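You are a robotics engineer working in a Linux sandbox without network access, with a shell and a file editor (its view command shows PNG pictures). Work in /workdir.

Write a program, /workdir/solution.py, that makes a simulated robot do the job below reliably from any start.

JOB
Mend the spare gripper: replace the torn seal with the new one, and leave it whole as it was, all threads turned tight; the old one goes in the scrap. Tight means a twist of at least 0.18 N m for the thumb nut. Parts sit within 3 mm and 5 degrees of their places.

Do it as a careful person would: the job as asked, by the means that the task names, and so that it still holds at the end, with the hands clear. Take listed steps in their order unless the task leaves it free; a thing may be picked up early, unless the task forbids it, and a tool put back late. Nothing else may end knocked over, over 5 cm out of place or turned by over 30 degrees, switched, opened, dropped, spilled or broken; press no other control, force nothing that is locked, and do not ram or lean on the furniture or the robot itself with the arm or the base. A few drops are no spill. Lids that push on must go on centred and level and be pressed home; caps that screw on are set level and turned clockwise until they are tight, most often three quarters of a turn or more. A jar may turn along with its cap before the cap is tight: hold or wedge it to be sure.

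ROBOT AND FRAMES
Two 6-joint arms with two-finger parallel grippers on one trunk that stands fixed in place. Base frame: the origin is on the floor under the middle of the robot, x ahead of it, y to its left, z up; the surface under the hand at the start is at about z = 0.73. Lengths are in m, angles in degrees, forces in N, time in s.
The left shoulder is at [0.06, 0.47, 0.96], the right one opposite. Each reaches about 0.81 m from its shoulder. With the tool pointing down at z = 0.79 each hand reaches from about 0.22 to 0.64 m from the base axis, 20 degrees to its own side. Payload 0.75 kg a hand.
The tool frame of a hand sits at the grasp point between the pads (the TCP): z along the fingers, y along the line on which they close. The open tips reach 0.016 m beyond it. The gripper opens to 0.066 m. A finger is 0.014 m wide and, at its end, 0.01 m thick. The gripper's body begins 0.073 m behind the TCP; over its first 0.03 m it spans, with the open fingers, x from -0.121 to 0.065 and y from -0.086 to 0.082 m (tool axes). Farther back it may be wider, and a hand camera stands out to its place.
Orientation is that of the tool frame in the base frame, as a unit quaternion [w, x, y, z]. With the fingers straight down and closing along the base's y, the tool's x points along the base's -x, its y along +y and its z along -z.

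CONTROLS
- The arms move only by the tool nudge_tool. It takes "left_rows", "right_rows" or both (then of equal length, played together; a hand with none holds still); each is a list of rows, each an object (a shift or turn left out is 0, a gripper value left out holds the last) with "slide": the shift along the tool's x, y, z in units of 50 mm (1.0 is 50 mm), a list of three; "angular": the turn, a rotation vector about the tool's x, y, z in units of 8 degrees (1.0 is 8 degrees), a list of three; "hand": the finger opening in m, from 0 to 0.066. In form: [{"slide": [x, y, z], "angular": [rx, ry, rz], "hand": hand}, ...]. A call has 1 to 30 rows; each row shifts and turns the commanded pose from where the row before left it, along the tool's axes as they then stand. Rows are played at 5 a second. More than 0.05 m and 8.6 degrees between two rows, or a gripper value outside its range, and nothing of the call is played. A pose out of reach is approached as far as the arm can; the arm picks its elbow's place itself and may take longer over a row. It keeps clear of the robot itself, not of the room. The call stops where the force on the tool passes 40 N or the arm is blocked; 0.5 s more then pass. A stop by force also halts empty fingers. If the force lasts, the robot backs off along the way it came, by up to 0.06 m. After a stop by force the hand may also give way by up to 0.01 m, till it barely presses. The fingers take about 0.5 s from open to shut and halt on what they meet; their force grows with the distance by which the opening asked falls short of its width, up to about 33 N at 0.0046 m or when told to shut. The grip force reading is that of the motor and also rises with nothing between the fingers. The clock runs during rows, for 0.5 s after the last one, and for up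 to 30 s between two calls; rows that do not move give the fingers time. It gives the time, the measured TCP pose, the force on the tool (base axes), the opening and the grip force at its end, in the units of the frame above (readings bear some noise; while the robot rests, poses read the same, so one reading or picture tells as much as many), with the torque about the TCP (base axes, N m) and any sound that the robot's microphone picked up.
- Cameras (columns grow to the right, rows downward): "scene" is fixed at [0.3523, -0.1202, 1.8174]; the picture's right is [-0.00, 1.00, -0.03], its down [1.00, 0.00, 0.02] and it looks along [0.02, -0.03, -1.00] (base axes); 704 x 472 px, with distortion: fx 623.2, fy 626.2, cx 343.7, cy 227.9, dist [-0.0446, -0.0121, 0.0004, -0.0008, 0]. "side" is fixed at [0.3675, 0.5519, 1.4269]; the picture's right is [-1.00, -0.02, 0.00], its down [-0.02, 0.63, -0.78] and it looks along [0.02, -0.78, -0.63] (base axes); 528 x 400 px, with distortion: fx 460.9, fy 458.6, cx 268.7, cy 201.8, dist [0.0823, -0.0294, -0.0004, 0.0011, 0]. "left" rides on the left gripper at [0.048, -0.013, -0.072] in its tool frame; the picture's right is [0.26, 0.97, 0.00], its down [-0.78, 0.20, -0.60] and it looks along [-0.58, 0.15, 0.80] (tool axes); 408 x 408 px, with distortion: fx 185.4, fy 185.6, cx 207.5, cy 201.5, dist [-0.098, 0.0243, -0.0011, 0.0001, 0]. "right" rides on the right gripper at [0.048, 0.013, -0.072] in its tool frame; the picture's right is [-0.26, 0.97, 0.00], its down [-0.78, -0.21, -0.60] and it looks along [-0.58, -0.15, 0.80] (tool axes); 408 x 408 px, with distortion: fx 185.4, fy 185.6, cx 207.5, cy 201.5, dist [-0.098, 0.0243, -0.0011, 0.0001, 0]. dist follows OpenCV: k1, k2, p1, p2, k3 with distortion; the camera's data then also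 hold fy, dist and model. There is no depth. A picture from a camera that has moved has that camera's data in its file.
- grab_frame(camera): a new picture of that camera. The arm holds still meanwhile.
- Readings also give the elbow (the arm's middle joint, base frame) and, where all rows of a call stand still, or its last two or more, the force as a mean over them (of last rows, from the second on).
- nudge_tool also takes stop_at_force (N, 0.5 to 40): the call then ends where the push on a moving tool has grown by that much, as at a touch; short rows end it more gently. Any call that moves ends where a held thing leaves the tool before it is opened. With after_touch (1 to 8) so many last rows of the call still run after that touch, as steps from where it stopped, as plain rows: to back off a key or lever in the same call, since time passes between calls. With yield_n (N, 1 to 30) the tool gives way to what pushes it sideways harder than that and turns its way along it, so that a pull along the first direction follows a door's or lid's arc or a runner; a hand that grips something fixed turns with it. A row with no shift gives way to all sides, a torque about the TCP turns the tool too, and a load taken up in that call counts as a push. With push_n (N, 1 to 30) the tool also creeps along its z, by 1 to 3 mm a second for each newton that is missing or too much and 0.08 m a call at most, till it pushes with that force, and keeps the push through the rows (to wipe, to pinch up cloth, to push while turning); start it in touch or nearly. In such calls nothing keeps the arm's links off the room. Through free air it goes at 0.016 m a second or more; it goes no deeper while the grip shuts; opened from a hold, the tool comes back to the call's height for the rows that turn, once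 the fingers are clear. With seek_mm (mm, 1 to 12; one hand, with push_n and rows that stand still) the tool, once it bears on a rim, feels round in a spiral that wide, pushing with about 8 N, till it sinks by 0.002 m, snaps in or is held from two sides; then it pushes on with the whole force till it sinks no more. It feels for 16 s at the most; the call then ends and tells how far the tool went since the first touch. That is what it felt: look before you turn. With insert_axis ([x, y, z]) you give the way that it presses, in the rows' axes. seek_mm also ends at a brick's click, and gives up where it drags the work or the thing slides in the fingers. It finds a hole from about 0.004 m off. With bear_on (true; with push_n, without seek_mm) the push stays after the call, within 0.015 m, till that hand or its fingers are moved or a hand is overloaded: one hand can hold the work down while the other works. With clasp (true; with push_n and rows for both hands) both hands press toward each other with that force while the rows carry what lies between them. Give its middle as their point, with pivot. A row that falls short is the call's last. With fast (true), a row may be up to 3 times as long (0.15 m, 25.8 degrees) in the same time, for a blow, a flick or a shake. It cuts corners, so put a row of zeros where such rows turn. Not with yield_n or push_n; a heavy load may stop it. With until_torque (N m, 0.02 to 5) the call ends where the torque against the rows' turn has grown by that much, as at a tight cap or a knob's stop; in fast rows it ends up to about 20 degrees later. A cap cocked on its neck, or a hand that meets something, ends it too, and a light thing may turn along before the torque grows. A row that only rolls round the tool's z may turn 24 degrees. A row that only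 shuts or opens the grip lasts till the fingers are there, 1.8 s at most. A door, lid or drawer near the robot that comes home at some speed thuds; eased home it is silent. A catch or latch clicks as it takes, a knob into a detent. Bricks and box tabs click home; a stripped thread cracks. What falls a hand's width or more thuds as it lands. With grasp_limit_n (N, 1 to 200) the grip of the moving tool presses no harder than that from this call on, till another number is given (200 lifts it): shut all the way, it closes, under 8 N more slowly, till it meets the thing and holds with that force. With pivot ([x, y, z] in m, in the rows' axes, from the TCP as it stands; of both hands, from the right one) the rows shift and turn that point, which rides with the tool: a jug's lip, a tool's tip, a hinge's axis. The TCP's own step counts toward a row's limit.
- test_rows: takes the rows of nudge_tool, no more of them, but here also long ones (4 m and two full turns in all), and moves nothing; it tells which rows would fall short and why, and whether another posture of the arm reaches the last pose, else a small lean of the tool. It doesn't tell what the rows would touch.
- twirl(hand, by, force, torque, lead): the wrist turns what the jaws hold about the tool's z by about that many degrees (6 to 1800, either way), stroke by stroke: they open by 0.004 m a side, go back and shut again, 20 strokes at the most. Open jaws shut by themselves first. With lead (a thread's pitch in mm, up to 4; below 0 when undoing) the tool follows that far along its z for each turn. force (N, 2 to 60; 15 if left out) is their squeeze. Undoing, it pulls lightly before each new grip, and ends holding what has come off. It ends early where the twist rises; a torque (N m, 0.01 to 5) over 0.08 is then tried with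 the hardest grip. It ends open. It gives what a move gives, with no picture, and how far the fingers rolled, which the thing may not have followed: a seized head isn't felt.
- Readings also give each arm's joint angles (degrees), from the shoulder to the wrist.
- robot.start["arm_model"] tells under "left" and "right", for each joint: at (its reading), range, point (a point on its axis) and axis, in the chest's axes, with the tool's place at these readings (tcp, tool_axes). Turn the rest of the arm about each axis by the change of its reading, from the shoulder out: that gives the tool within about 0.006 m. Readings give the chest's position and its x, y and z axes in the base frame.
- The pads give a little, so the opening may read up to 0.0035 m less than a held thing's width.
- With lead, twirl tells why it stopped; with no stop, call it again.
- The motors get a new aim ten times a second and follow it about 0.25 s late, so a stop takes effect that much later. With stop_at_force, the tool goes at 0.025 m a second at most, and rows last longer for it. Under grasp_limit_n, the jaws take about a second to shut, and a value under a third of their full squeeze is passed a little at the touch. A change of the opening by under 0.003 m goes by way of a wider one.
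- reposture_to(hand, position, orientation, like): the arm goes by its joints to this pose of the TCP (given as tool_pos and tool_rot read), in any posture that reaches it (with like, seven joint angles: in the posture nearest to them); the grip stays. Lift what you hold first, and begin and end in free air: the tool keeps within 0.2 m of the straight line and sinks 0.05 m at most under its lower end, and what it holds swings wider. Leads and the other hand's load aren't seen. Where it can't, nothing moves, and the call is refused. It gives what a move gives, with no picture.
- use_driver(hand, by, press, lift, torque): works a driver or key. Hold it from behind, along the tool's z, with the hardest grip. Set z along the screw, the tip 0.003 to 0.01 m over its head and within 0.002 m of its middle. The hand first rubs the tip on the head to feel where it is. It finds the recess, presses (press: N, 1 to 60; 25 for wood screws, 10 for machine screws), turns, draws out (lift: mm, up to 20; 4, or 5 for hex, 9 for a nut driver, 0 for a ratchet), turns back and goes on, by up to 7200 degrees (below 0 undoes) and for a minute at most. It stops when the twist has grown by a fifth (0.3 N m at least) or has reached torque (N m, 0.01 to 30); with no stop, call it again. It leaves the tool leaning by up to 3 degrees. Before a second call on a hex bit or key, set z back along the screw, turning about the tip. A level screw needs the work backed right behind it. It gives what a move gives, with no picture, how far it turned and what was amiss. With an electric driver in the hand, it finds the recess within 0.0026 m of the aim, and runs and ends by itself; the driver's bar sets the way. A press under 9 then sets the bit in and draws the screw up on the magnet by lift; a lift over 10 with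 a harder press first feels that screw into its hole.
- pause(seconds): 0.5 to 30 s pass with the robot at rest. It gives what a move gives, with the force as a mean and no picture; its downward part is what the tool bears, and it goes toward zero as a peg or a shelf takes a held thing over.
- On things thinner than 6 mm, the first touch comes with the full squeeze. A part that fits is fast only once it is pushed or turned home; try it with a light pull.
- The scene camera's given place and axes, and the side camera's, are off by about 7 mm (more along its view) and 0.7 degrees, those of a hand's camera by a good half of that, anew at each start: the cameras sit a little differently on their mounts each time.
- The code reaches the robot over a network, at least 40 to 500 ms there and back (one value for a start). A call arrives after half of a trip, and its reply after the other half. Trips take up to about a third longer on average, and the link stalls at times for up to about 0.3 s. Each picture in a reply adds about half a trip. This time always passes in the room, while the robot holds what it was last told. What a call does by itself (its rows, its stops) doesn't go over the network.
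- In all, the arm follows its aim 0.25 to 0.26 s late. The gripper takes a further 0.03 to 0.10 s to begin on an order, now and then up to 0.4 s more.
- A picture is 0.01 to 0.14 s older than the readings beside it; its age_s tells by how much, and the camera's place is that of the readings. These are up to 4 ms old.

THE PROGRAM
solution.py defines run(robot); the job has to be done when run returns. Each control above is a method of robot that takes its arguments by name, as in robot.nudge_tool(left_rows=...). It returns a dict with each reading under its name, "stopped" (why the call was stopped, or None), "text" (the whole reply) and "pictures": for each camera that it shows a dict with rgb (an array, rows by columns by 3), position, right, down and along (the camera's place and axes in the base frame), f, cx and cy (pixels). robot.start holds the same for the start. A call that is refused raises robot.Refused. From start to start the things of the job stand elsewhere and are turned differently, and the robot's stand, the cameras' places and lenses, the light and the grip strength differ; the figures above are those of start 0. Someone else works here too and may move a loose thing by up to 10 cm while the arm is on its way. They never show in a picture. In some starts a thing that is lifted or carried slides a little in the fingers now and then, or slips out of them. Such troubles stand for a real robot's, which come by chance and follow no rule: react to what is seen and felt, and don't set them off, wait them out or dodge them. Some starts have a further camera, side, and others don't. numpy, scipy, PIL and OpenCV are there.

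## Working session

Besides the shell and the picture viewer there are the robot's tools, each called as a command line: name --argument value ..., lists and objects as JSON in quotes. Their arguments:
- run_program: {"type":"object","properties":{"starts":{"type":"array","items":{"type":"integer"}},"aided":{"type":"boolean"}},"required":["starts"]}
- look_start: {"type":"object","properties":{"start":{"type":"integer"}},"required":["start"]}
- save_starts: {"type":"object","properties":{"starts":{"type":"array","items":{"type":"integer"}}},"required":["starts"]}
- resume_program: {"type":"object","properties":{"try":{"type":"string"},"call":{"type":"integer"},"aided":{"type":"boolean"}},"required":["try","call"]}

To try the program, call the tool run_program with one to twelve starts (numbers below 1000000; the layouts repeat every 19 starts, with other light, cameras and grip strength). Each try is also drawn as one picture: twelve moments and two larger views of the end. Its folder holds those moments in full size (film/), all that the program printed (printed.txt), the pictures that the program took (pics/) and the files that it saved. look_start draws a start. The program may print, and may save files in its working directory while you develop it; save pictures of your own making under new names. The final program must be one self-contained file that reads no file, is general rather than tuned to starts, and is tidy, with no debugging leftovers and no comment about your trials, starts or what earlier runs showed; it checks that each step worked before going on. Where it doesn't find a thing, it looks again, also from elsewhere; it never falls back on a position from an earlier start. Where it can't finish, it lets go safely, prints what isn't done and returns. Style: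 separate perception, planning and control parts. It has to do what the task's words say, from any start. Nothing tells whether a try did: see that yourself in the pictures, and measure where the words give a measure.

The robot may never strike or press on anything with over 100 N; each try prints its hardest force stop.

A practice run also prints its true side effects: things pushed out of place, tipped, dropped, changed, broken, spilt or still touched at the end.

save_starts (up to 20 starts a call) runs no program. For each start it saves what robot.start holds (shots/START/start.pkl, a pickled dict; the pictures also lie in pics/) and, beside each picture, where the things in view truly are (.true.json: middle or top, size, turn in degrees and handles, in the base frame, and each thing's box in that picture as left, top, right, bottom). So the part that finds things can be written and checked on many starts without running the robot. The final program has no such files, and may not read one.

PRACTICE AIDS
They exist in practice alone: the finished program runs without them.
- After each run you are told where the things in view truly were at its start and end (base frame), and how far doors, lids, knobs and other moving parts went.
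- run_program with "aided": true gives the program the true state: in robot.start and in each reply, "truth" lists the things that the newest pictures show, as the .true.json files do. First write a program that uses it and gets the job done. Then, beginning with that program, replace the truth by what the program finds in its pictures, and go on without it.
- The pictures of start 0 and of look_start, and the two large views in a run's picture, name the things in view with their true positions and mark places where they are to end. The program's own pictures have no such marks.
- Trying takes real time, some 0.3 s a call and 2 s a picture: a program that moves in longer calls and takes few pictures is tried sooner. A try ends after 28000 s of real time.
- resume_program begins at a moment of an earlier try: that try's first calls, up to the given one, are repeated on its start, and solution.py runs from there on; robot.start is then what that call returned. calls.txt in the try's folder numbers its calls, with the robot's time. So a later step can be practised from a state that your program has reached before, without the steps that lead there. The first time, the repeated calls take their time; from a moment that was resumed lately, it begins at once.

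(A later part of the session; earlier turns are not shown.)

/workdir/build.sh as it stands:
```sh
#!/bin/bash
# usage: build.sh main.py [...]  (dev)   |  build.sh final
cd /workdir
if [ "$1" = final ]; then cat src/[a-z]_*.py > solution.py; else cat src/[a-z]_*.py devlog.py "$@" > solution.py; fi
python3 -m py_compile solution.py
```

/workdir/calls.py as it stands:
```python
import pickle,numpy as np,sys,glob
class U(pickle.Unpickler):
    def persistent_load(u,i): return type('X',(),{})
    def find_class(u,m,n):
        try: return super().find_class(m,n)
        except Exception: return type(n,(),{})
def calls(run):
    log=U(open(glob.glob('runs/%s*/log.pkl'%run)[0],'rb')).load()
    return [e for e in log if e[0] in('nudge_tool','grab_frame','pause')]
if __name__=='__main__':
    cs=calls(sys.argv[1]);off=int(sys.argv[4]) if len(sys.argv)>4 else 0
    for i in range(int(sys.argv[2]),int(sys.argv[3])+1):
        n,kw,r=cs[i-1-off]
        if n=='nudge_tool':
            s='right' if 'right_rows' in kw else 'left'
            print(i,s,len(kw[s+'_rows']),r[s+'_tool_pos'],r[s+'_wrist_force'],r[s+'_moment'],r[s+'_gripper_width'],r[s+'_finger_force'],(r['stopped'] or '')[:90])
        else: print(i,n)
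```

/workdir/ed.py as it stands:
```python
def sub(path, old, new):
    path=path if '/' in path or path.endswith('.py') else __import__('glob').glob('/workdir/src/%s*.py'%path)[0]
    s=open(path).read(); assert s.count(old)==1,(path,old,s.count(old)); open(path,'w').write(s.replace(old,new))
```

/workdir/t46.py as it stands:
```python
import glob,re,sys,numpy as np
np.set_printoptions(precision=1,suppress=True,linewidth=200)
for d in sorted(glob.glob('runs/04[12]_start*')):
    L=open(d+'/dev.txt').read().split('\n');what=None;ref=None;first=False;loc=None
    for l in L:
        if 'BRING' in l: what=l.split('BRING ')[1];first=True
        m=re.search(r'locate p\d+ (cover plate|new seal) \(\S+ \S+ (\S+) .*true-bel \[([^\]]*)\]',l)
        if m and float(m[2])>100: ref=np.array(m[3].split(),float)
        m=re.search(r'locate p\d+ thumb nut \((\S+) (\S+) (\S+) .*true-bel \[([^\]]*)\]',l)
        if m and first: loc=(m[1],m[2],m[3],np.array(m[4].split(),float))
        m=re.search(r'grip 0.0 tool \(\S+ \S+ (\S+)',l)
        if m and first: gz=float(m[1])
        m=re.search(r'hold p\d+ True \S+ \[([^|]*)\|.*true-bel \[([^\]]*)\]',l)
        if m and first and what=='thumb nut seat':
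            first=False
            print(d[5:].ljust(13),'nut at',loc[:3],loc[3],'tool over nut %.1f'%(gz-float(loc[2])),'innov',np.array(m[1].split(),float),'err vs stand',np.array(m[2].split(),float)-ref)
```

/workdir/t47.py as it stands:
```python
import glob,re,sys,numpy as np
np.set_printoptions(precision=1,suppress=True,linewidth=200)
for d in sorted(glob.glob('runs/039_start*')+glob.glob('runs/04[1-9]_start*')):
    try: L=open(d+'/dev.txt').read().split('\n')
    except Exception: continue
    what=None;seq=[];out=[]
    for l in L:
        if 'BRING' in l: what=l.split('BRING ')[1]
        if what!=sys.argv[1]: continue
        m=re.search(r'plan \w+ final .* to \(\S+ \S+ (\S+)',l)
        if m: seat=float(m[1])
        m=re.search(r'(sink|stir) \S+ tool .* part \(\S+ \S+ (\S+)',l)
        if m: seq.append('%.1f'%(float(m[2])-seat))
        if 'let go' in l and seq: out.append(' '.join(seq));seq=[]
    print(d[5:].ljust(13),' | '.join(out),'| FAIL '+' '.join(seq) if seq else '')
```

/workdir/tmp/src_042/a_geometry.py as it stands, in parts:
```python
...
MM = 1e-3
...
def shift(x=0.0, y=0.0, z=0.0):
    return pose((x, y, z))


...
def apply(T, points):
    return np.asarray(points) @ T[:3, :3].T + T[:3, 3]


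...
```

```bash
cd /workdir && cut -c1-200 runs/045_start107/dev.txt | head -34
```

```text
 208    0 CHECKPOINT 11
 208    0 BRING cover plate seat
 209  670   went right (232.3 -229.7 198.3 yaw 0 lean 0) miss [ 2.31  0.3  -0.62] F [-0.5 -2.   0.1]
 210  670   search p1 cover plate (False,) (226.6 -222.7 -2.5 yaw -2 tilt 0) m0.99/n340 m0.44/n340 m0.42/n340 true-bel [6.37 4.67 1.96] tilt 0 0.5s
 210  670  plan NONE 0.0s
 210  670  push right Claw (226.6 -222.7 -2.5 yaw -2 tilt 0) (230.0 -286.1 22.1 yaw -90 lean 42) (267.7 -296.2 22.1 yaw -90 lean 42) 1.3s
 211  678   went right (261.4 -286.3 55.5 yaw -90 lean 42) miss [ 1.24 -0.19 -0.02] F [-0.5  0.9 -1.7]
 212  678   locate p2 cover plate (227.1 -219.8 -0.3 yaw -2 tilt 0) m0.98/n188 [0.4 2.8 2.1 | 0.0 0.0 -0.2] true-bel [ 5.85  1.84 -0.16] tilt 0
 215  685   settle False 2 miss [6.4 0.5 7.0 | 0.4 -0.4 -0.6]
 218  696   went right (264.0 -229.1 199.2 yaw 0 lean 0) miss [-0.84  0.81  0.29] F [ 2.1  1.4 -1.9]
 219  696   search p3 cover plate (False,) (245.3 -227.3 -2.2 yaw 4 tilt 2) m0.99/n340 m0.43/n340 m0.43/n340 true-bel [6.54 4.34 1.69] tilt 0 0.7s
 219  696  plan NONE 0.0s
 219  696  push right Claw (245.3 -227.3 -2.2 yaw 4 tilt 2) (253.2 -290.2 20.7 yaw -0 lean 12) (325.2 -414.9 20.7 yaw -0 lean 12) 0.5s
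 220  701   went right (261.5 -291.4 63.2 yaw 0 lean 12) miss [-1.13 -1.16 -1.51] F [ 0.  -1.  -0.7]
 221  701   locate p4 cover plate (246.3 -227.4 -0.2 yaw 3 tilt 0) m1.00/n307 [1.0 -0.2 2.0 | -0.2 -2.3 -0.3] true-bel [ 5.65  4.44 -0.28] tilt 0
 222  704   ! stopped in row 12 (right hand): the force on the tool passed its limit at 44 N (the readings are from after the stop); the commanded pose is now the measured one None
 223  708 >>> trying again: the cover plate cannot be pushed that way
 223  708  plan NONE 0.0s
 223  708  push right Claw (246.3 -227.4 -0.2 yaw 3 tilt 0) (253.7 -290.3 22.9 yaw -0 lean 12) (345.0 -381.6 22.9 yaw -0 lean 12) 0.6s
 224  710   went right (262.4 -292.4 66.0 yaw -0 lean 12) miss [-0.72 -2.02 -0.86] F [-1.4  0.3 -0.5]
 225  710   locate p5 cover plate (246.5 -228.0 -0.2 yaw 4 tilt 0) m1.00/n309 [0.1 -0.6 -0.0 | 0.0 0.0 0.3] true-bel [ 5.47  3.99 -0.26] tilt 0
 228  717   settle False 2 miss [0.5 0.9 4.7 | 0.1 0.5 -1.7]
 232  732   went right (360.1 -133.2 270.7 yaw -0 lean 0) miss [ 1.81 -1.19  1.78] F [-2.  -3.1 -2. ]
 233  732   search p6 cover plate (True,) None m0.99/n168 m0.46/n340 m0.46/n340  6.2s
 234  743   went right (337.1 -318.1 197.1 yaw -90 lean 0) miss [-0.68  1.15 -1.81] F [ 1.6  0.  -0.6]
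 235  743   search p7 scrap tray () (459.8 -402.8 -7.1 yaw -1 tilt 0) m0.98/n100 m0.98/n100 m0.75/n71 true-bel [4.23 3.81 7.07] tilt 0 0.1s
 235  743   search p7 cover plate (True,) (321.7 -306.8 -1.5 yaw 12 tilt 0) m0.99/n340 m0.99/n340 m0.99/n340 true-bel [ 6.31 -0.2   0.97] tilt 0 8.5s
 235  743  plan right final cost 0.12 from (321.7 -306.8 -1.1 yaw 12 tilt 0) tool (321.7 -306.8 16.4 yaw -78 lean 0) to (358.3 -132.0 120.9 yaw -0 tilt 0) tool (358.3 -132.0 138.4 yaw -90 lean 0) 0.0s
 236  755   went right (321.2 -307.0 51.8 yaw -78 lean 0) miss [-0.46 -0.19 -2.12] F [ 2.6  1.2 -3. ]
 237  755   search p8 scrap tray () None m0.98/n65 m1.00/n42 m0.71/n53  0.1s
 237  755   locate p8 cover plate (321.4 -309.8 0.6 yaw 12 tilt 0) m1.00/n340 [-0.9 -2.9 2.1 | 0.0 0.0 -0.0] true-bel [ 6.61  2.79 -1.12] tilt 0
 240  762   settle True 1 miss [0.6 0.8 0.8 | 0.0 -0.1 -0.0]
 241  763   grip 0.0 tool (322.1 -309.1 18.9 yaw -78 lean 0) part  F [0.5 0.3 0.1] w 55.3
 242  768   went right (355.6 -135.3 189.6 yaw -90 lean 0) miss [-2.02 -3.06  1.49] F [-3.3 -3.2 -3.5]
```

```bash
cd /workdir && python3 - <<'EOF'
from ed import sub
sub('f_rake','''T = shift(*apply(place, (0, along, 6 * MM)) - (*tips.mean(0)[:2], tips[:, 2].min())) @ stance''',
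'''T = shift(*apply(place, (0, along, 7.5 * MM)) - (*tips.mean(0)[:2], tips[:, 2].min())) @ stance''')
EOF
./build.sh; awk 'length>120' src/*.py
```

```text
(no output)
```

run_program --starts '[107,136,137,16,3,112,119,120,117,118,115,129]' --aided true

```text
start 107: the program ran to its end; ended at 972 s after 400 calls; force stops 0; side effects: none; picture: runs/046_start107/film.png
truly, at the start (base frame, m): seal middle [0.354, 0.119, 0.749], turned -78.0 degrees; cover plate middle [0.364, -0.13, 0.856], turned -90.0 degrees; thumb nut middle [0.364, -0.067, 0.869], turned -90.0 degrees; gripper finger middle [0.364, -0.107, 0.901], turned -90.0 degrees; thumb nut middle [0.364, -0.193, 0.869], turned -90.0 degrees; gripper finger middle [0.364, -0.153, 0.901], turned 90.0 degrees; torn seal middle [0.364, -0.13, 0.847], turned -90.0 degrees; scrap top [0.454, -0.4, 0.733], turned -90.0 degrees; seal block middle [0.354, 0.119, 0.737], turned -78.0 degrees; scrap tray middle [0.454, -0.4, 0.745], turned -90.0 degrees; leaflet middle [0.645, -0.199, 0.863], turned -87.0 degrees
truly, at the end (base frame, m): seal middle [0.365, -0.13, 0.847], turned -90.0 degrees; cover plate middle [0.365, -0.129, 0.856], turned -90.0 degrees; thumb nut middle [0.364, -0.067, 0.869], turned -75.0 degrees; gripper finger middle [0.364, -0.107, 0.901], turned -89.0 degrees; thumb nut middle [0.364, -0.193, 0.869], turned 21.0 degrees; gripper finger middle [0.364, -0.153, 0.901], turned 90.0 degrees; torn seal middle [0.461, -0.403, 0.739], turned -91.0 degrees; scrap top [0.463, -0.399, 0.733], turned -90.0 degrees; garnish board middle [0.299, 0.445, 0.803], turned 0.0 degrees; garnish board middle [0.299, 0.49, 0.803], turned 0.0 degrees; garnish board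 middle [0.299, 0.535, 0.803], turned 0.0 degrees; beaker middle [0.464, 0.445, 0.771], turned 90.0 degrees; board block middle [0.299, 0.49, 0.743], turned -90.0 degrees; scrap tray middle [0.463, -0.399, 0.745], turned -90.0 degrees; beaker middle [0.464, 0.545, 0.771], turned 90.0 degrees; seal block middle [0.353, 0.119, 0.737], turned -77.0 degrees

start 136: the program ran to its end; ended at 1022 s after 391 calls; force stops 0; side effects: none; picture: runs/046_start136/film.png
truly, at the start (base frame, m): seal middle [0.303, 0.013, 0.749], turned -54.0 degrees; cover plate middle [0.364, -0.18, 0.856], turned -90.0 degrees; thumb nut middle [0.364, -0.117, 0.869], turned -90.0 degrees; gripper finger middle [0.364, -0.157, 0.901], turned -90.0 degrees; thumb nut middle [0.364, -0.243, 0.869], turned -90.0 degrees; gripper finger middle [0.364, -0.203, 0.901], turned 90.0 degrees; torn seal middle [0.364, -0.18, 0.847], turned -90.0 degrees; scrap top [0.454, -0.45, 0.733], turned -90.0 degrees; seal block middle [0.303, 0.013, 0.737], turned -54.0 degrees; scrap tray middle [0.454, -0.45, 0.745], turned -90.0 degrees; leaflet middle [0.646, -0.166, 0.863], turned -95.0 degrees
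truly, at the end (base frame, m): seal middle [0.365, -0.179, 0.847], turned -90.0 degrees; cover plate middle [0.365, -0.179, 0.856], turned -90.0 degrees; thumb nut middle [0.364, -0.117, 0.869], turned -141.0 degrees; gripper finger middle [0.364, -0.157, 0.901], turned -88.0 degrees; thumb nut middle [0.364, -0.243, 0.869], turned -107.0 degrees; gripper finger middle [0.364, -0.203, 0.901], turned 91.0 degrees; torn seal middle [0.465, -0.45, 0.739], turned -91.0 degrees; scrap top [0.465, -0.45, 0.733], turned -90.0 degrees; scrap tray middle [0.465, -0.45, 0.745], turned -90.0 degrees

start 137: the program ran to its end; ended at 1065 s after 414 calls; force stops 0; side effects: none; picture: runs/046_start137/film.png
truly, at the start (base frame, m): seal middle [0.396, 0.103, 0.749], turned -78.0 degrees; cover plate middle [0.414, -0.13, 0.856], turned -90.0 degrees; thumb nut middle [0.414, -0.067, 0.869], turned -90.0 degrees; gripper finger middle [0.414, -0.107, 0.901], turned -90.0 degrees; thumb nut middle [0.414, -0.193, 0.869], turned -90.0 degrees; gripper finger middle [0.414, -0.153, 0.901], turned 90.0 degrees; torn seal middle [0.414, -0.13, 0.847], turned -90.0 degrees; scrap top [0.504, -0.4, 0.733], turned -90.0 degrees; seal block middle [0.396, 0.103, 0.737], turned -78.0 degrees; leaflet middle [0.675, -0.042, 0.863], turned -86.0 degrees; scrap tray middle [0.504, -0.4, 0.745], turned -90.0 degrees; garnish board middle [0.349, 0.445, 0.803], turned 0.0 degrees
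truly, at the end (base frame, m): seal middle [0.413, -0.131, 0.847], turned -90.0 degrees; cover plate middle [0.414, -0.131, 0.856], turned -90.0 degrees; thumb nut middle [0.414, -0.067, 0.869], turned -105.0 degrees; gripper finger middle [0.414, -0.107, 0.901], turned -89.0 degrees; thumb nut middle [0.414, -0.193, 0.869], turned -122.0 degrees; gripper finger middle [0.414, -0.153, 0.901], turned 90.0 degrees; torn seal middle [0.503, -0.397, 0.739], turned -90.0 degrees; scrap top [0.496, -0.399, 0.733], turned -90.0 degrees; scrap tray middle [0.496, -0.399, 0.745], turned -90.0 degrees; seal block middle [0.396, 0.103, 0.737], turned -78.0 degrees

start 16: the program ran to its end; ended at 1034 s after 398 calls; force stops 0; side effects: none; picture: runs/046_start16/film.png
truly, at the start (base frame, m): seal middle [0.509, 0.111, 0.749], turned -89.0 degrees; cover plate middle [0.414, -0.13, 0.856], turned -90.0 degrees; thumb nut middle [0.414, -0.067, 0.869], turned -90.0 degrees; gripper finger middle [0.414, -0.107, 0.901], turned -90.0 degrees; thumb nut middle [0.414, -0.193, 0.869], turned -90.0 degrees; gripper finger middle [0.414, -0.153, 0.901], turned 90.0 degrees; torn seal middle [0.414, -0.13, 0.847], turned -90.0 degrees; scrap top [0.504, -0.4, 0.733], turned -90.0 degrees; seal block middle [0.509, 0.111, 0.737], turned -89.0 degrees; scrap tray middle [0.504, -0.4, 0.745], turned -90.0 degrees; leaflet middle [0.716, -0.101, 0.863], turned -87.0 degrees
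truly, at the end (base frame, m): seal middle [0.414, -0.131, 0.847], turned -90.0 degrees; cover plate middle [0.415, -0.13, 0.856], turned -90.0 degrees; thumb nut middle [0.414, -0.067, 0.869], turned -163.0 degrees; gripper finger middle [0.414, -0.107, 0.901], turned -90.0 degrees; thumb nut middle [0.414, -0.193, 0.869], turned -62.0 degrees; gripper finger middle [0.414, -0.153, 0.901], turned 90.0 degrees; torn seal middle [0.503, -0.398, 0.739], turned -90.0 degrees; scrap top [0.505, -0.4, 0.733], turned -90.0 degrees; garnish board middle [0.349, 0.445, 0.803], turned 0.0 degrees; board block middle [0.349, 0.49, 0.743], turned -90.0 degrees; beaker middle [0.514, 0.445, 0.771], turned 90.0 degrees; scrap tray middle [0.505, -0.4, 0.745], turned -90.0 degrees; beaker middle [0.514, 0.545, 0.771], turned 90.0 degrees; seal block middle [0.508, 0.111, 0.737], turned -89.0 degrees
trying again: the new seal lies otherwise than planned

start 3: the program ran to its end; ended at 899 s after 386 calls; force stops 0; side effects: none; picture: runs/046_start3/film.png
truly, at the start (base frame, m): seal middle [0.303, 0.013, 0.749], turned -54.0 degrees; cover plate middle [0.364, -0.18, 0.856], turned -90.0 degrees; thumb nut middle [0.364, -0.117, 0.869], turned -90.0 degrees; gripper finger middle [0.364, -0.157, 0.901], turned -90.0 degrees; thumb nut middle [0.364, -0.243, 0.869], turned -90.0 degrees; gripper finger middle [0.364, -0.203, 0.901], turned 90.0 degrees; torn seal middle [0.364, -0.18, 0.847], turned -90.0 degrees; scrap top [0.454, -0.45, 0.733], turned -90.0 degrees; garnish board middle [0.299, 0.485, 0.803], turned 0.0 degrees; garnish board middle [0.299, 0.44, 0.803], turned 0.0 degrees; garnish board middle [0.299, 0.395, 0.803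], turned 0.0 degrees; beaker middle [0.464, 0.495, 0.771], turned 90.0 degrees; beaker middle [0.464, 0.395, 0.771], turned 90.0 degrees; board block middle [0.299, 0.44, 0.743], turned -90.0 degrees; scrap tray middle [0.454, -0.45, 0.745], turned -90.0 degrees; leaflet middle [0.663, 0.74, 0.863], turned -90.0 degrees
truly, at the end (base frame, m): seal middle [0.365, -0.179, 0.847], turned -90.0 degrees; cover plate middle [0.363, -0.181, 0.856], turned -90.0 degrees; thumb nut middle [0.364, -0.117, 0.869], turned -143.0 degrees; gripper finger middle [0.364, -0.157, 0.901], turned -89.0 degrees; thumb nut middle [0.364, -0.243, 0.869], turned -93.0 degrees; gripper finger middle [0.364, -0.203, 0.901], turned 91.0 degrees; torn seal middle [0.46, -0.45, 0.739], turned -90.0 degrees; scrap top [0.461, -0.45, 0.733], turned -90.0 degrees; garnish board middle [0.299, 0.395, 0.803], turned 0.0 degrees; garnish board middle [0.299, 0.44, 0.803], turned 0.0 degrees; garnish board middle [0.299, 0.485, 0.803], turned 0.0 degrees; board block middle [0.299, 0.44, 0.743], turned -90.0 degrees; beaker middle [0.464, 0.395, 0.771], turned 90.0 degrees; beaker middle [0.464, 0.495, 0.771], turned 90.0 degrees; scrap tray middle [0.461, -0.45, 0.745], turned -90.0 degrees

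start 112: the program ran to its end; ended at 1023 s after 441 calls; force stops 0; side effects: none; picture: runs/046_start112/film.png
truly, at the start (base frame, m): seal middle [0.479, 0.078, 0.749], turned -113.0 degrees; cover plate middle [0.414, -0.13, 0.856], turned -90.0 degrees; thumb nut middle [0.414, -0.067, 0.869], turned -90.0 degrees; gripper finger middle [0.414, -0.107, 0.901], turned -90.0 degrees; thumb nut middle [0.414, -0.193, 0.869], turned -90.0 degrees; gripper finger middle [0.414, -0.153, 0.901], turned 90.0 degrees; torn seal middle [0.414, -0.13, 0.847], turned -90.0 degrees; scrap top [0.363, -0.274, 0.733], turned 144.0 degrees; seal block middle [0.479, 0.078, 0.737], turned -113.0 degrees; scrap tray middle [0.363, -0.274, 0.745], turned 144.0 degrees; leaflet middle [0.687, -0.105, 0.863], turned -81.0 degrees
truly, at the end (base frame, m): seal middle [0.415, -0.129, 0.847], turned -90.0 degrees; cover plate middle [0.415, -0.129, 0.856], turned -90.0 degrees; thumb nut middle [0.414, -0.067, 0.869], turned 50.0 degrees; gripper finger middle [0.414, -0.107, 0.901], turned -89.0 degrees; thumb nut middle [0.414, -0.193, 0.869], turned -61.0 degrees; gripper finger middle [0.414, -0.153, 0.901], turned 91.0 degrees; torn seal middle [0.365, -0.277, 0.739], turned -36.0 degrees; scrap top [0.368, -0.276, 0.733], turned 147.0 degrees; garnish board middle [0.349, 0.445, 0.803], turned 0.0 degrees; garnish board middle [0.349, 0.49, 0.803], turned 0.0 degrees; scrap tray middle [0.368, -0.276, 0.745], turned 147.0 degrees; board block middle [0.349, 0.49, 0.743], turned -90.0 degrees; beaker middle [0.514, 0.445, 0.771], turned 90.0 degrees; beaker middle [0.514, 0.545, 0.771], turned 90.0 degrees
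trying again: the cover plate slipped out of the jaws

start 119: the program ran to its end; ended at 1107 s after 419 calls; force stops 0; side effects: none; picture: runs/046_start119/film.png
truly, at the start (base frame, m): seal middle [0.558, 0.114, 0.749], turned -92.0 degrees; cover plate middle [0.414, -0.13, 0.856], turned -90.0 degrees; thumb nut middle [0.414, -0.067, 0.869], turned -90.0 degrees; gripper finger middle [0.414, -0.107, 0.901], turned -90.0 degrees; thumb nut middle [0.414, -0.193, 0.869], turned -90.0 degrees; gripper finger middle [0.414, -0.153, 0.901], turned 90.0 degrees; torn seal middle [0.414, -0.13, 0.847], turned -90.0 degrees; scrap top [0.504, -0.4, 0.733], turned -90.0 degrees; seal block middle [0.558, 0.114, 0.737], turned -92.0 degrees; scrap tray middle [0.504, -0.4, 0.745], turned -90.0 degrees; garnish board middle [0.349, 0.445, 0.803], turned 0.0 degrees
truly, at the end (base frame, m): seal middle [0.414, -0.13, 0.847], turned -90.0 degrees; cover plate middle [0.414, -0.13, 0.856], turned -90.0 degrees; thumb nut middle [0.414, -0.067, 0.869], turned -103.0 degrees; gripper finger middle [0.414, -0.107, 0.901], turned -89.0 degrees; thumb nut middle [0.414, -0.193, 0.869], turned -86.0 degrees; gripper finger middle [0.414, -0.153, 0.901], turned 90.0 degrees; torn seal middle [0.512, -0.396, 0.739], turned -90.0 degrees; scrap top [0.514, -0.4, 0.733], turned -90.0 degrees; garnish board middle [0.349, 0.445, 0.803], turned 0.0 degrees; garnish board middle [0.349, 0.49, 0.803], turned 0.0 degrees; board block middle [0.349, 0.49, 0.743], turned -90.0 degrees; beaker middle [0.514, 0.445, 0.771], turned 90.0 degrees; scrap tray middle [0.514, -0.4, 0.745], turned -90.0 degrees; beaker middle [0.514, 0.545, 0.771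], turned 90.0 degrees

start 120: the program ran to its end; ended at 971 s after 432 calls; force stops 0; side effects: none; picture: runs/046_start120/film.png
truly, at the start (base frame, m): seal middle [0.378, 0.046, 0.749], turned -55.0 degrees; cover plate middle [0.414, -0.13, 0.856], turned -90.0 degrees; thumb nut middle [0.414, -0.067, 0.869], turned -90.0 degrees; gripper finger middle [0.414, -0.107, 0.901], turned -90.0 degrees; thumb nut middle [0.414, -0.193, 0.869], turned -90.0 degrees; gripper finger middle [0.414, -0.153, 0.901], turned 90.0 degrees; torn seal middle [0.414, -0.13, 0.847], turned -90.0 degrees; scrap top [0.504, -0.4, 0.733], turned -90.0 degrees; seal block middle [0.378, 0.046, 0.737], turned -55.0 degrees
truly, at the end (base frame, m): seal middle [0.413, -0.131, 0.847], turned -90.0 degrees; cover plate middle [0.414, -0.131, 0.856], turned -90.0 degrees; thumb nut middle [0.414, -0.067, 0.869], turned -106.0 degrees; gripper finger middle [0.414, -0.107, 0.901], turned -89.0 degrees; thumb nut middle [0.414, -0.193, 0.869], turned -77.0 degrees; gripper finger middle [0.414, -0.153, 0.901], turned 90.0 degrees; torn seal middle [0.505, -0.396, 0.739], turned -90.0 degrees; scrap top [0.504, -0.4, 0.733], turned -90.0 degrees; garnish board middle [0.349, 0.445, 0.803], turned 0.0 degrees; garnish board middle [0.349, 0.49, 0.803], turned 0.0 degrees; board block middle [0.349, 0.49, 0.743], turned -90.0 degrees; beaker middle [0.514, 0.445, 0.771], turned 90.0 degrees; scrap tray middle [0.504, -0.4, 0.745], turned -90.0 degrees; seal block middle [0.379, 0.046, 0.737], turned -55.0 degrees

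start 117: the program ran to its end; ended at 951 s after 399 calls; force stops 0; side effects: none; picture: runs/046_start117/film.png
truly, at the start (base frame, m): seal middle [0.303, 0.013, 0.749], turned -54.0 degrees; cover plate middle [0.364, -0.18, 0.856], turned -90.0 degrees; thumb nut middle [0.364, -0.117, 0.869], turned -90.0 degrees; gripper finger middle [0.364, -0.157, 0.901], turned -90.0 degrees; thumb nut middle [0.364, -0.243, 0.869], turned -90.0 degrees; gripper finger middle [0.364, -0.203, 0.901], turned 90.0 degrees; torn seal middle [0.364, -0.18, 0.847], turned -90.0 degrees; scrap top [0.454, -0.45, 0.733], turned -90.0 degrees; garnish board middle [0.299, 0.485, 0.803], turned 0.0 degrees; garnish board middle [0.299, 0.44, 0.803], turned 0.0 degrees; garnish board middle [0.299, 0.395, 0.803], turned 0.0 degrees; beaker middle [0.464, 0.495, 0.771], turned 90.0 degrees; beaker middle [0.464, 0.395, 0.771], turned 90.0 degrees; board block middle [0.299, 0.44, 0.743], turned -90.0 degrees; scrap tray middle [0.454, -0.45, 0.745], turned -90.0 degrees; leaflet middle [0.646, -0.166, 0.863], turned -95.0 degrees
truly, at the end (base frame, m): seal middle [0.363, -0.18, 0.847], turned -90.0 degrees; cover plate middle [0.363, -0.181, 0.856], turned -90.0 degrees; thumb nut middle [0.364, -0.117, 0.869], turned -114.0 degrees; gripper finger middle [0.364, -0.157, 0.901], turned -89.0 degrees; thumb nut middle [0.364, -0.243, 0.869], turned -126.0 degrees; gripper finger middle [0.364, -0.203, 0.901], turned 90.0 degrees; torn seal middle [0.46, -0.451, 0.739], turned -91.0 degrees; scrap top [0.462, -0.449, 0.733], turned -90.0 degrees; garnish board middle [0.299, 0.395, 0.803], turned 0.0 degrees; garnish board middle [0.299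, 0.44, 0.803], turned 0.0 degrees; garnish board middle [0.299, 0.485, 0.803], turned 0.0 degrees; board block middle [0.299, 0.44, 0.743], turned -90.0 degrees; beaker middle [0.464, 0.395, 0.771], turned 90.0 degrees; beaker middle [0.464, 0.495, 0.771], turned 90.0 degrees; scrap tray middle [0.462, -0.449, 0.745], turned -90.0 degrees

start 118: the program ran to its end; ended at 1074 s after 412 calls; force stops 0; side effects: none; picture: runs/046_start118/film.png
truly, at the start (base frame, m): seal middle [0.396, 0.103, 0.749], turned -78.0 degrees; cover plate middle [0.414, -0.13, 0.856], turned -90.0 degrees; thumb nut middle [0.414, -0.067, 0.869], turned -90.0 degrees; gripper finger middle [0.414, -0.107, 0.901], turned -90.0 degrees; thumb nut middle [0.414, -0.193, 0.869], turned -90.0 degrees; gripper finger middle [0.414, -0.153, 0.901], turned 90.0 degrees; torn seal middle [0.414, -0.13, 0.847], turned -90.0 degrees; scrap top [0.504, -0.4, 0.733], turned -90.0 degrees; seal block middle [0.396, 0.103, 0.737], turned -78.0 degrees; scrap tray middle [0.504, -0.4, 0.745], turned -90.0 degrees
truly, at the end (base frame, m): seal middle [0.414, -0.131, 0.847], turned -90.0 degrees; cover plate middle [0.415, -0.13, 0.856], turned -90.0 degrees; thumb nut middle [0.414, -0.067, 0.869], turned -110.0 degrees; gripper finger middle [0.414, -0.107, 0.901], turned -90.0 degrees; thumb nut middle [0.414, -0.193, 0.869], turned 172.0 degrees; gripper finger middle [0.414, -0.153, 0.901], turned 90.0 degrees; torn seal middle [0.509, -0.4, 0.739], turned -90.0 degrees; scrap top [0.51, -0.4, 0.733], turned -90.0 degrees; garnish board middle [0.349, 0.445, 0.803], turned 0.0 degrees; board block middle [0.349, 0.49, 0.743], turned -90.0 degrees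; beaker middle [0.514, 0.445, 0.771], turned 90.0 degrees; scrap tray middle [0.51, -0.4, 0.745], turned -90.0 degrees; beaker middle [0.514, 0.545, 0.771], turned 90.0 degrees; seal block middle [0.396, 0.103, 0.737], turned -78.0 degrees

start 115: the program ran to its end; ended at 1004 s after 398 calls; force stops 0; side effects: none; picture: runs/046_start115/film.png
truly, at the start (base frame, m): seal middle [0.413, 0.12, 0.749], turned -93.0 degrees; cover plate middle [0.414, -0.13, 0.856], turned -90.0 degrees; thumb nut middle [0.414, -0.067, 0.869], turned -90.0 degrees; gripper finger middle [0.414, -0.107, 0.901], turned -90.0 degrees; thumb nut middle [0.414, -0.193, 0.869], turned -90.0 degrees; gripper finger middle [0.414, -0.153, 0.901], turned 90.0 degrees; torn seal middle [0.414, -0.13, 0.847], turned -90.0 degrees; scrap top [0.504, -0.4, 0.733], turned -90.0 degrees; seal block middle [0.413, 0.12, 0.737], turned -93.0 degrees; leaflet middle [0.7, -0.045, 0.863], turned -93.0 degrees; scrap tray middle [0.504, -0.4, 0.745], turned -90.0 degrees
truly, at the end (base frame, m): seal middle [0.413, -0.13, 0.847], turned -90.0 degrees; cover plate middle [0.415, -0.129, 0.856], turned -90.0 degrees; thumb nut middle [0.414, -0.067, 0.869], turned -113.0 degrees; gripper finger middle [0.414, -0.107, 0.901], turned -89.0 degrees; thumb nut middle [0.414, -0.193, 0.869], turned -143.0 degrees; gripper finger middle [0.414, -0.153, 0.901], turned 90.0 degrees; torn seal middle [0.506, -0.397, 0.739], turned -90.0 degrees; scrap top [0.51, -0.4, 0.733], turned -90.0 degrees; garnish board middle [0.349, 0.445, 0.803], turned 0.0 degrees; scrap tray middle [0.51, -0.4, 0.745], turned -90.0 degrees; seal block middle [0.413, 0.12, 0.737],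 turned -93.0 degrees

start 129: the program ran to its end; ended at 1007 s after 441 calls; force stops 0; side effects: none; picture: runs/046_start129/film.png
truly, at the start (base frame, m): seal middle [0.373, 0.084, 0.749], turned -66.0 degrees; cover plate middle [0.414, -0.13, 0.856], turned -90.0 degrees; thumb nut middle [0.414, -0.067, 0.869], turned -90.0 degrees; gripper finger middle [0.414, -0.107, 0.901], turned -90.0 degrees; thumb nut middle [0.414, -0.193, 0.869], turned -90.0 degrees; gripper finger middle [0.414, -0.153, 0.901], turned 90.0 degrees; torn seal middle [0.414, -0.13, 0.847], turned -90.0 degrees; scrap top [0.504, -0.4, 0.733], turned -90.0 degrees; seal block middle [0.373, 0.084, 0.737], turned -66.0 degrees; scrap tray middle [0.504, -0.4, 0.745], turned -90.0 degrees
truly, at the end (base frame, m): seal middle [0.414, -0.13, 0.847], turned -90.0 degrees; cover plate middle [0.413, -0.131, 0.856], turned -90.0 degrees; thumb nut middle [0.414, -0.067, 0.869], turned -98.0 degrees; gripper finger middle [0.414, -0.107, 0.901], turned -89.0 degrees; thumb nut middle [0.414, -0.193, 0.869], turned 34.0 degrees; gripper finger middle [0.414, -0.153, 0.901], turned 91.0 degrees; torn seal middle [0.506, -0.4, 0.739], turned -90.0 degrees; scrap top [0.507, -0.399, 0.733], turned -90.0 degrees; garnish board middle [0.349, 0.445, 0.803], turned 0.0 degrees; garnish board middle [0.349, 0.49, 0.803], turned 0.0 degrees; garnish board middle [0.349, 0.535, 0.803], turned 0.0 degrees; board block middle [0.349, 0.49, 0.743], turned -90.0 degrees; beaker middle [0.514, 0.445, 0.771], turned 90.0 degrees; scrap tray middle [0.507, -0.399, 0.745], turned -90.0 degrees; beaker middle [0.514, 0.545, 0.771], turned 90.0 degrees; seal block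 middle [0.373, 0.084, 0.737], turned -66.0 degrees
trying again: the thumb nut slipped out of the jaws
```

```bash
cd /workdir; python3 t40.py | grep "^046"; for w in "thumb nut seat" "finger seat" "cover plate seat" "new seal seat"; do echo $w; python3 t47.py "$w" | grep ^046; done; sed -i "s/04\[12\]_start/046_start/" t46.py; python3 t46.py | cut -c1-14,66-
```

```text
046_start107 236 z 0.875->0.869 tilt 0 d yaw  -21 wrist 6.11 tw 0.35 7
046_start107 311 z 0.875->0.869 tilt 0 d yaw  -28 wrist 6.12 tw 0.44 11
046_start112 266 z 0.875->0.869 tilt 0 d yaw   78 wrist 7.78 tw 0.39 6
046_start112 355 z 0.875->0.869 tilt 0 d yaw  -40 wrist 6.20 tw 0.36 8
046_start115 234 z 0.875->0.869 tilt 0 d yaw  -25 wrist 6.12 tw 0.41 7
046_start115 310 z 0.875->0.869 tilt 0 d yaw  -39 wrist 6.21 tw 0.43 12
046_start117 226 z 0.875->0.869 tilt 0 d yaw  -25 wrist 6.11 tw 0.40 7
046_start117 309 z 0.875->0.869 tilt 0 d yaw  -27 wrist 6.12 tw 0.45 7
046_start118 247 z 0.875->0.869 tilt 0 d yaw  -22 wrist 6.20 tw 0.37 9
046_start118 323 z 0.875->0.869 tilt 0 d yaw  -84 wrist 6.36 tw 0.41 13
046_start119 240 z 0.875->0.869 tilt 0 d yaw  -36 wrist 6.21 tw 0.39 17
046_start119 325 z 0.875->0.869 tilt 0 d yaw  -63 wrist 6.27 tw 0.45 15
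046_start120 250 z 0.875->0.869 tilt 0 d yaw  -40 wrist 6.24 tw 0.43 15
046_start120 336 z 0.875->0.869 tilt 0 d yaw  -41 wrist 6.22 tw 0.41 17
046_start129 267 z 0.875->0.869 tilt 0 d yaw  -33 wrist 6.19 tw 0.35 12
046_start129 347 z 0.875->0.869 tilt 0 d yaw  -27 wrist 6.17 tw 0.46 15
046_start136 225 z 0.875->0.869 tilt 0 d yaw  -37 wrist 6.17 tw 0.38 12
046_start136 309 z 0.875->0.869 tilt 0 d yaw  -26 wrist 6.07 tw 0.44 5
046_start137 244 z 0.875->0.869 tilt 0 d yaw  -22 wrist 6.17 tw 0.40 13
046_start137 323 z 0.875->0.869 tilt 0 d yaw  -41 wrist 6.20 tw 0.38 12
046_start16  231 z 0.875->0.869 tilt 0 d yaw  -79 wrist 6.28 tw 0.41 7
046_start16  307 z 0.875->0.869 tilt 0 d yaw  -26 wrist 6.14 tw 0.41 11
046_start3   219 z 0.875->0.869 tilt 0 d yaw  -35 wrist 6.11 tw 0.40 6
046_start3   298 z 0.875->0.869 tilt 0 d yaw  -26 wrist 6.14 tw 0.44 11
thumb nut seat
046_start107  3.7 | 4.1 
046_start112  4.8 0.9 | 5.9 1.4 
046_start115  5.5 1.6 | 2.4 
046_start117  2.7 | 7.1 2.0 
046_start118  4.5 2.2 | 6.5 2.7 
046_start119  7.2 3.5 | 2.4 
046_start120  5.3 5.5 5.3 6.7 2.6 | 1.9 
046_start129  2.2 | 6.6 2.7 
046_start136  3.0 | 3.2 
046_start137  6.3 1.7 | 4.8 2.5 
046_start16   3.7 | 2.3 
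046_start3    5.7 2.2 | 6.4 2.0 
finger seat
046_start107  13.4 | 15.2 10.3 
046_start112  12.8 | 14.9 11.2 
046_start115  11.6 | 12.4 
046_start117  15.3 11.4 | 15.9 12.5 
046_start118  13.9 | 13.6 
046_start119  15.3 12.3 | 15.2 9.9 
046_start120  14.6 9.6 | 16.0 11.9 
046_start129  16.5 15.3 11.8 | 14.9 11.9 
046_start136  15.9 11.4 | 17.3 11.1 
046_start137  13.3 | 16.8 10.9 
046_start16   14.5 9.1 | 14.7 9.8 
046_start3    16.2 14.6 11.4 | 14.6 11.6 
cover plate seat
046_start107  21.7 18.3 14.8 
046_start112  24.5 18.9 17.9 
046_start115  22.5 15.5 
046_start117  25.4 22.0 16.8 
046_start118  22.2 20.0 17.5 
046_start119  25.5 21.0 18.4 15.2 
046_start120  22.4 18.2 15.0 
046_start129  22.1 20.2 15.1 
046_start136  23.6 16.8 
046_start137  23.3 16.4 
046_start16   21.4 17.7 
046_start3    23.1 18.3 14.3 
new seal seat
046_start107  31.8 29.0 24.9 
046_start112  34.8 33.2 28.2 25.5 
046_start115  34.0 30.5 24.4 
046_start117  34.9 31.3 30.3 24.2 
046_start118  32.1 28.5 25.1 
046_start119  33.3 28.7 24.1 
046_start120  32.4 26.3 
046_start129  34.4 30.7 30.1 27.6 
046_start136  35.0 31.7 28.4 25.5 
046_start137  35.2 31.2 30.0 26.3 
046_start16   34.0 26.1 
046_start3    33.5 26.2 
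046_start107  ol over nut 21.2 innov [0.1 1.6 4.5] err vs stand [ 0.4 -1.5 -1. ]
046_start107   tool over nut 20.1 innov [0.  2.2 4.6] err vs stand [ 0.2  0.1 -1.2]
046_start112  ol over nut 20.2 innov [0.2 1.4 3.1] err vs stand [ 0.3 -1.  -1.8]
046_start112   tool over nut 20.9 innov [0.2 1.9 3.1] err vs stand [-1.3  0.5 -1.5]
046_start115   tool over nut 19.8 innov [0.1 2.1 2.5] err vs stand [-0.1  0.1 -1. ]
046_start115   tool over nut 20.3 innov [0.2 1.3 2.4] err vs stand [ 0.3  0.1 -2.4]
046_start117  tool over nut 21.3 innov [0.2 2.2 5.4] err vs stand [-0.9 -0.6 -2.1]
046_start117  tool over nut 23.6 innov [0.  4.7 9.2] err vs stand [-0.7  1.4 -1.9]
046_start118   tool over nut 21.1 innov [0.1 1.5 3.6] err vs stand [ 1.3 -1.3 -2.9]
046_start118   tool over nut 21.5 innov [0.2 1.6 2.9] err vs stand [ 0.2  0.6 -1.7]
046_start119   tool over nut 21.0 innov [0.1 0.8 3.4] err vs stand [ 1.1 -0.8 -1.2]
046_start119  tool over nut 21.3 innov [0.  2.4 3. ] err vs stand [-1.5  0.5 -1.2]
046_start120   tool over nut 21.1 innov [0.1 2.  2.3] err vs stand [ 0.6  1.1 -1.2]
046_start120   tool over nut 21.2 innov [0.  1.9 1.8] err vs stand [-0.2  1.9 -1.8]
046_start129   tool over nut 21.3 innov [0.  1.3 2.9] err vs stand [ 1.1 -0.1 -1.6]
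046_start129   tool over nut 19.8 innov [0.1 0.7 1.7] err vs stand [-0.4  0.3 -1. ]
046_start136   tool over nut 20.9 innov [0.1 1.  5.8] err vs stand [ 0.4 -0.2 -0.9]
046_start136  tool over nut 19.6 innov [-0.1 -0.1  3.8] err vs stand [ 1.7  0.8 -0.7]
046_start137   tool over nut 20.8 innov [-0.1  1.6  2.7] err vs stand [-0.3  1.  -0.8]
046_start137   tool over nut 20.4 innov [0.1 1.2 2.9] err vs stand [ 0.9  2.2 -2.1]
046_start16    tool over nut 20.7 innov [0.4 0.6 3. ] err vs stand [ 0.3  0.6 -2.2]
046_start16    tool over nut 21.1 innov [ 0.3 -0.3  1.9] err vs stand [-1.6  1.9 -2.1]
046_start3    tool over nut 21.0 innov [0.  1.2 4.5] err vs stand [ 0.7 -0.3 -1.1]
046_start3    ool over nut 21.7 innov [0.  1.2 2.9] err vs stand [-0.2 -0.  -1.4]
```

```bash
cd /workdir && awk '$1>=278 && $1<=300' runs/046_start117/dev.txt | cut -c1-190; echo; awk '$1>=225 && $1<=250' runs/046_start129/dev.txt | cut -c1-190
```

```text
 278  658   grip 0.0 tool (365.7 -115.6 154.6 yaw -153 lean 2) part  F [0.8 0.8 0.9] w 24.7
 279  659   ! stopped in row 3 (right hand): the torque grew by the amount asked; the commanded pose is now the measured one None
 279  659   roll 60 q5 -154 twist -0.160 (365.8 -115.7 154.6 yaw -154 lean 2) F [ 0.3  0.8 -0.4] w 24.6
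 280  660   roll 3 q5 -154 twist 0.249 (365.7 -115.6 154.7 yaw -154 lean 2) F [-1.3 -0.7 -0.4] w 24.6
 281  660   roll 3 q5 -152 twist 0.398 (365.7 -115.7 154.7 yaw -156 lean 2) F [ 0.   0.5 -0.1] w 24.6
 284  664   stand p31 right True m0.89/n416 innov [0.1 0.5 -1.0 | -0.5 0.4 0.1] 0.0s
 284  664 CHECKPOINT 09
 284  664 BRING thumb nut seat
 284  664  plan right final cost 0.05 from (602.0 -496.7 1.2 yaw 0 tilt 0) tool (602.0 -496.7 21.7 yaw 120 lean 0) to (364.1 -239.8 138.4 yaw -120 tilt 0) tool (364.1 -239.8 158.9 yaw 150 le
 285  670   went right (601.9 -495.9 66.9 yaw 120 lean 0) miss [-0.18  0.77  3.73] F [-4.7  0.2 -1. ]
 286  670   search p32 scrap tray () (457.4 -429.7 -4.6 yaw -1 tilt 0) m0.98/n60 m0.82/n68 m0.97/n66 true-bel [  4.55 -19.29   4.58] tilt 0 0.2s
 286  670   locate p32 thumb nut (604.6 -494.8 1.2 yaw 0 tilt 0) m0.83/n53 m0.56/n72 [2.6 1.9 0.0 | 0.0 0.0 -0.1] true-bel [-4.64 -7.16 -1.2 ] tilt 0
 289  676   grip 0.0 tool (606.9 -495.2 24.8 yaw 120 lean 0) part  F [-6.2  0.3  0. ] w 24.1
 290  682   went right (365.0 -242.7 187.0 yaw 150 lean 0) miss [ 0.4  -1.62 -3.31] F [-0.9 -1.  -2.6]
 291  682   hold p33 True m0.96/n46 [0.0 4.7 9.2 | 0.0 0.0 0.0] true-bel [-1.81 -2.59 -3.57] tilt 1
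 291  682   stand p33 right True m0.78/n229 innov [0.5 0.0 0.4 | -0.5 0.4 -0.1] 0.0s
 295  689   settle True 3 miss [-0.2 -0.2 1.5 | -0.2 0.5 0.2]
 296  691   sink 9.0 tool (361.0 -238.6 159.9 yaw 150 lean 1) part (363.8 -240.4 145.5 yaw -120 tilt 1) F [-1.5 -1.9  1.4] w 24.1
 297  697   stir 5.7 tool (363.3 -239.4 154.9 yaw 150 lean 1) part (366.0 -241.2 140.4 yaw -120 tilt 1) F [ 2.8  0.  -1. ] w 24.0
 297  697   let go (366.0 -241.2 140.4 yaw -120 tilt 1) F [ 2.8  0.  -1. ]
 298  698   grip 34.5 tool (362.0 -237.9 154.8 yaw 150 lean 1) part  F [2.6 2.  0. ] w 34.1
 300  701   stand p34 right True m0.75/n350 innov [0.1 -0.6 0.2 | 0.1 0.1 -0.2] 0.0s
 300  701   locate p34 thumb nut (364.7 -239.3 138.4 yaw 0 tilt 0) m0.85/n52 [0.5 0.4 0.0 | 0.0 0.0 -0.0] true-bel [-0.68 -3.68 -1.42] tilt 0
 300  701  plan right final cost 0.03 from (364.1 -239.7 138.4 yaw 0 tilt 0) tool (364.1 -239.7 158.9 yaw 45 lean 0) to (364.1 -239.7 138.4 yaw 135 tilt 0) tool (364.1 -239.7 158.9 yaw 45 le

 225  516   search p28 scrap tray () None m1.00/n30 m1.00/n25 m1.00/n26  0.1s
 225  516   locate p28 cover plate (329.7 -320.0 0.4 yaw 0 tilt 0) m0.98/n329 [0.4 0.1 -0.0 | 0.0 0.0 0.1] true-bel [ 0.28  0.   -0.88] tilt 0
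 228  522   settle True 1 miss [1.2 0.9 0.0 | 0.1 -0.3 -0.1]
 229  524   grip 0.0 tool (329.9 -319.8 18.4 yaw 90 lean 0) part  F [-1.3 -1.7  0.5] w 55.4
 230  528   went right (412.4 -130.8 184.7 yaw 90 lean 1) miss [-0.28 -1.49 -3.78] F [-2.6 -3.6 -4. ]
 231  528   hold p29 True m0.90/n301 [-0.0 0.1 -2.2 | -0.0 -0.1 -0.0] true-bel [-0.27 -2.04  0.1 ] tilt 0
 231  528   stand p29 right False  innov [0.0 0.0 0.0 | 0.0 0.0 0.0] 0.0s
 235  535   settle False 3 miss [0.9 -0.0 0.6 | -0.2 -0.4 0.2]
 236  537   sink 8.1 tool (412.8 -130.7 163.9 yaw 90 lean 1) part (412.8 -131.0 143.7 yaw -0 tilt 1) F [ 0.  -0.9 -2.7] w 55.4
 239  541   settle False 3 miss [0.0 -1.4 -1.2 | -0.4 0.5 -0.4]
 240  543   sink 6.3 tool (413.2 -129.9 162.1 yaw 90 lean 0) part (413.0 -130.0 141.8 yaw -0 tilt 0) F [-1.4 -0.4 -2.7] w 55.4
 241  549   stir 4.7 tool (413.7 -129.1 156.9 yaw 90 lean 1) part (413.4 -129.2 136.7 yaw -0 tilt 1) F [ 4.2  4.1 -3.8] w 55.4
 242  552   let go (414.0 -129.3 122.0 yaw -0 tilt 1) F [3.5 3.9 6.3]
 243  553   grip 65.6 tool (413.8 -129.1 140.5 yaw 90 lean 1) part  F [2.9 3.7 1.1] w 65.8
 245  555   stand p30 right True m0.91/n431 innov [0.6 0.7 -0.2 | 0.1 0.2 0.1] 0.0s
 245  555   locate p30 cover plate (413.1 -129.1 121.9 yaw -0 tilt 0) m0.94/n308 [-0.1 -0.3 0.1 | 0.0 0.0 -0.0] true-bel [-0.14 -1.92 -0.41] tilt 0
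 245  555 CHECKPOINT 08
 245  555 BRING thumb nut seat
 245  555  plan right final cost 0.05 from (291.8 -208.8 -0.1 yaw 0 tilt 0) tool (291.8 -208.8 20.4 yaw -30 lean 0) to (413.4 -65.8 137.1 yaw 60 tilt 0) tool (413.4 -65.8 157.6 yaw -30 lean 
 246  561   went right (292.2 -207.3 61.6 yaw -30 lean 0) miss [ 0.41  1.51 -0.22] F [ 0.7 -0.3 -1.7]
 247  561   locate p31 thumb nut (293.5 -208.1 -0.1 yaw 0 tilt 0) m0.96/n53 m0.61/n72 [1.6 0.7 0.0 | 0.0 0.0 -0.1] true-bel [-1.47  0.08  0.14] tilt 0
 250  567   grip 0.0 tool (293.5 -208.4 21.2 yaw -30 lean 0) part  F [ 0.9  0.1 -0.3] w 24.3
```

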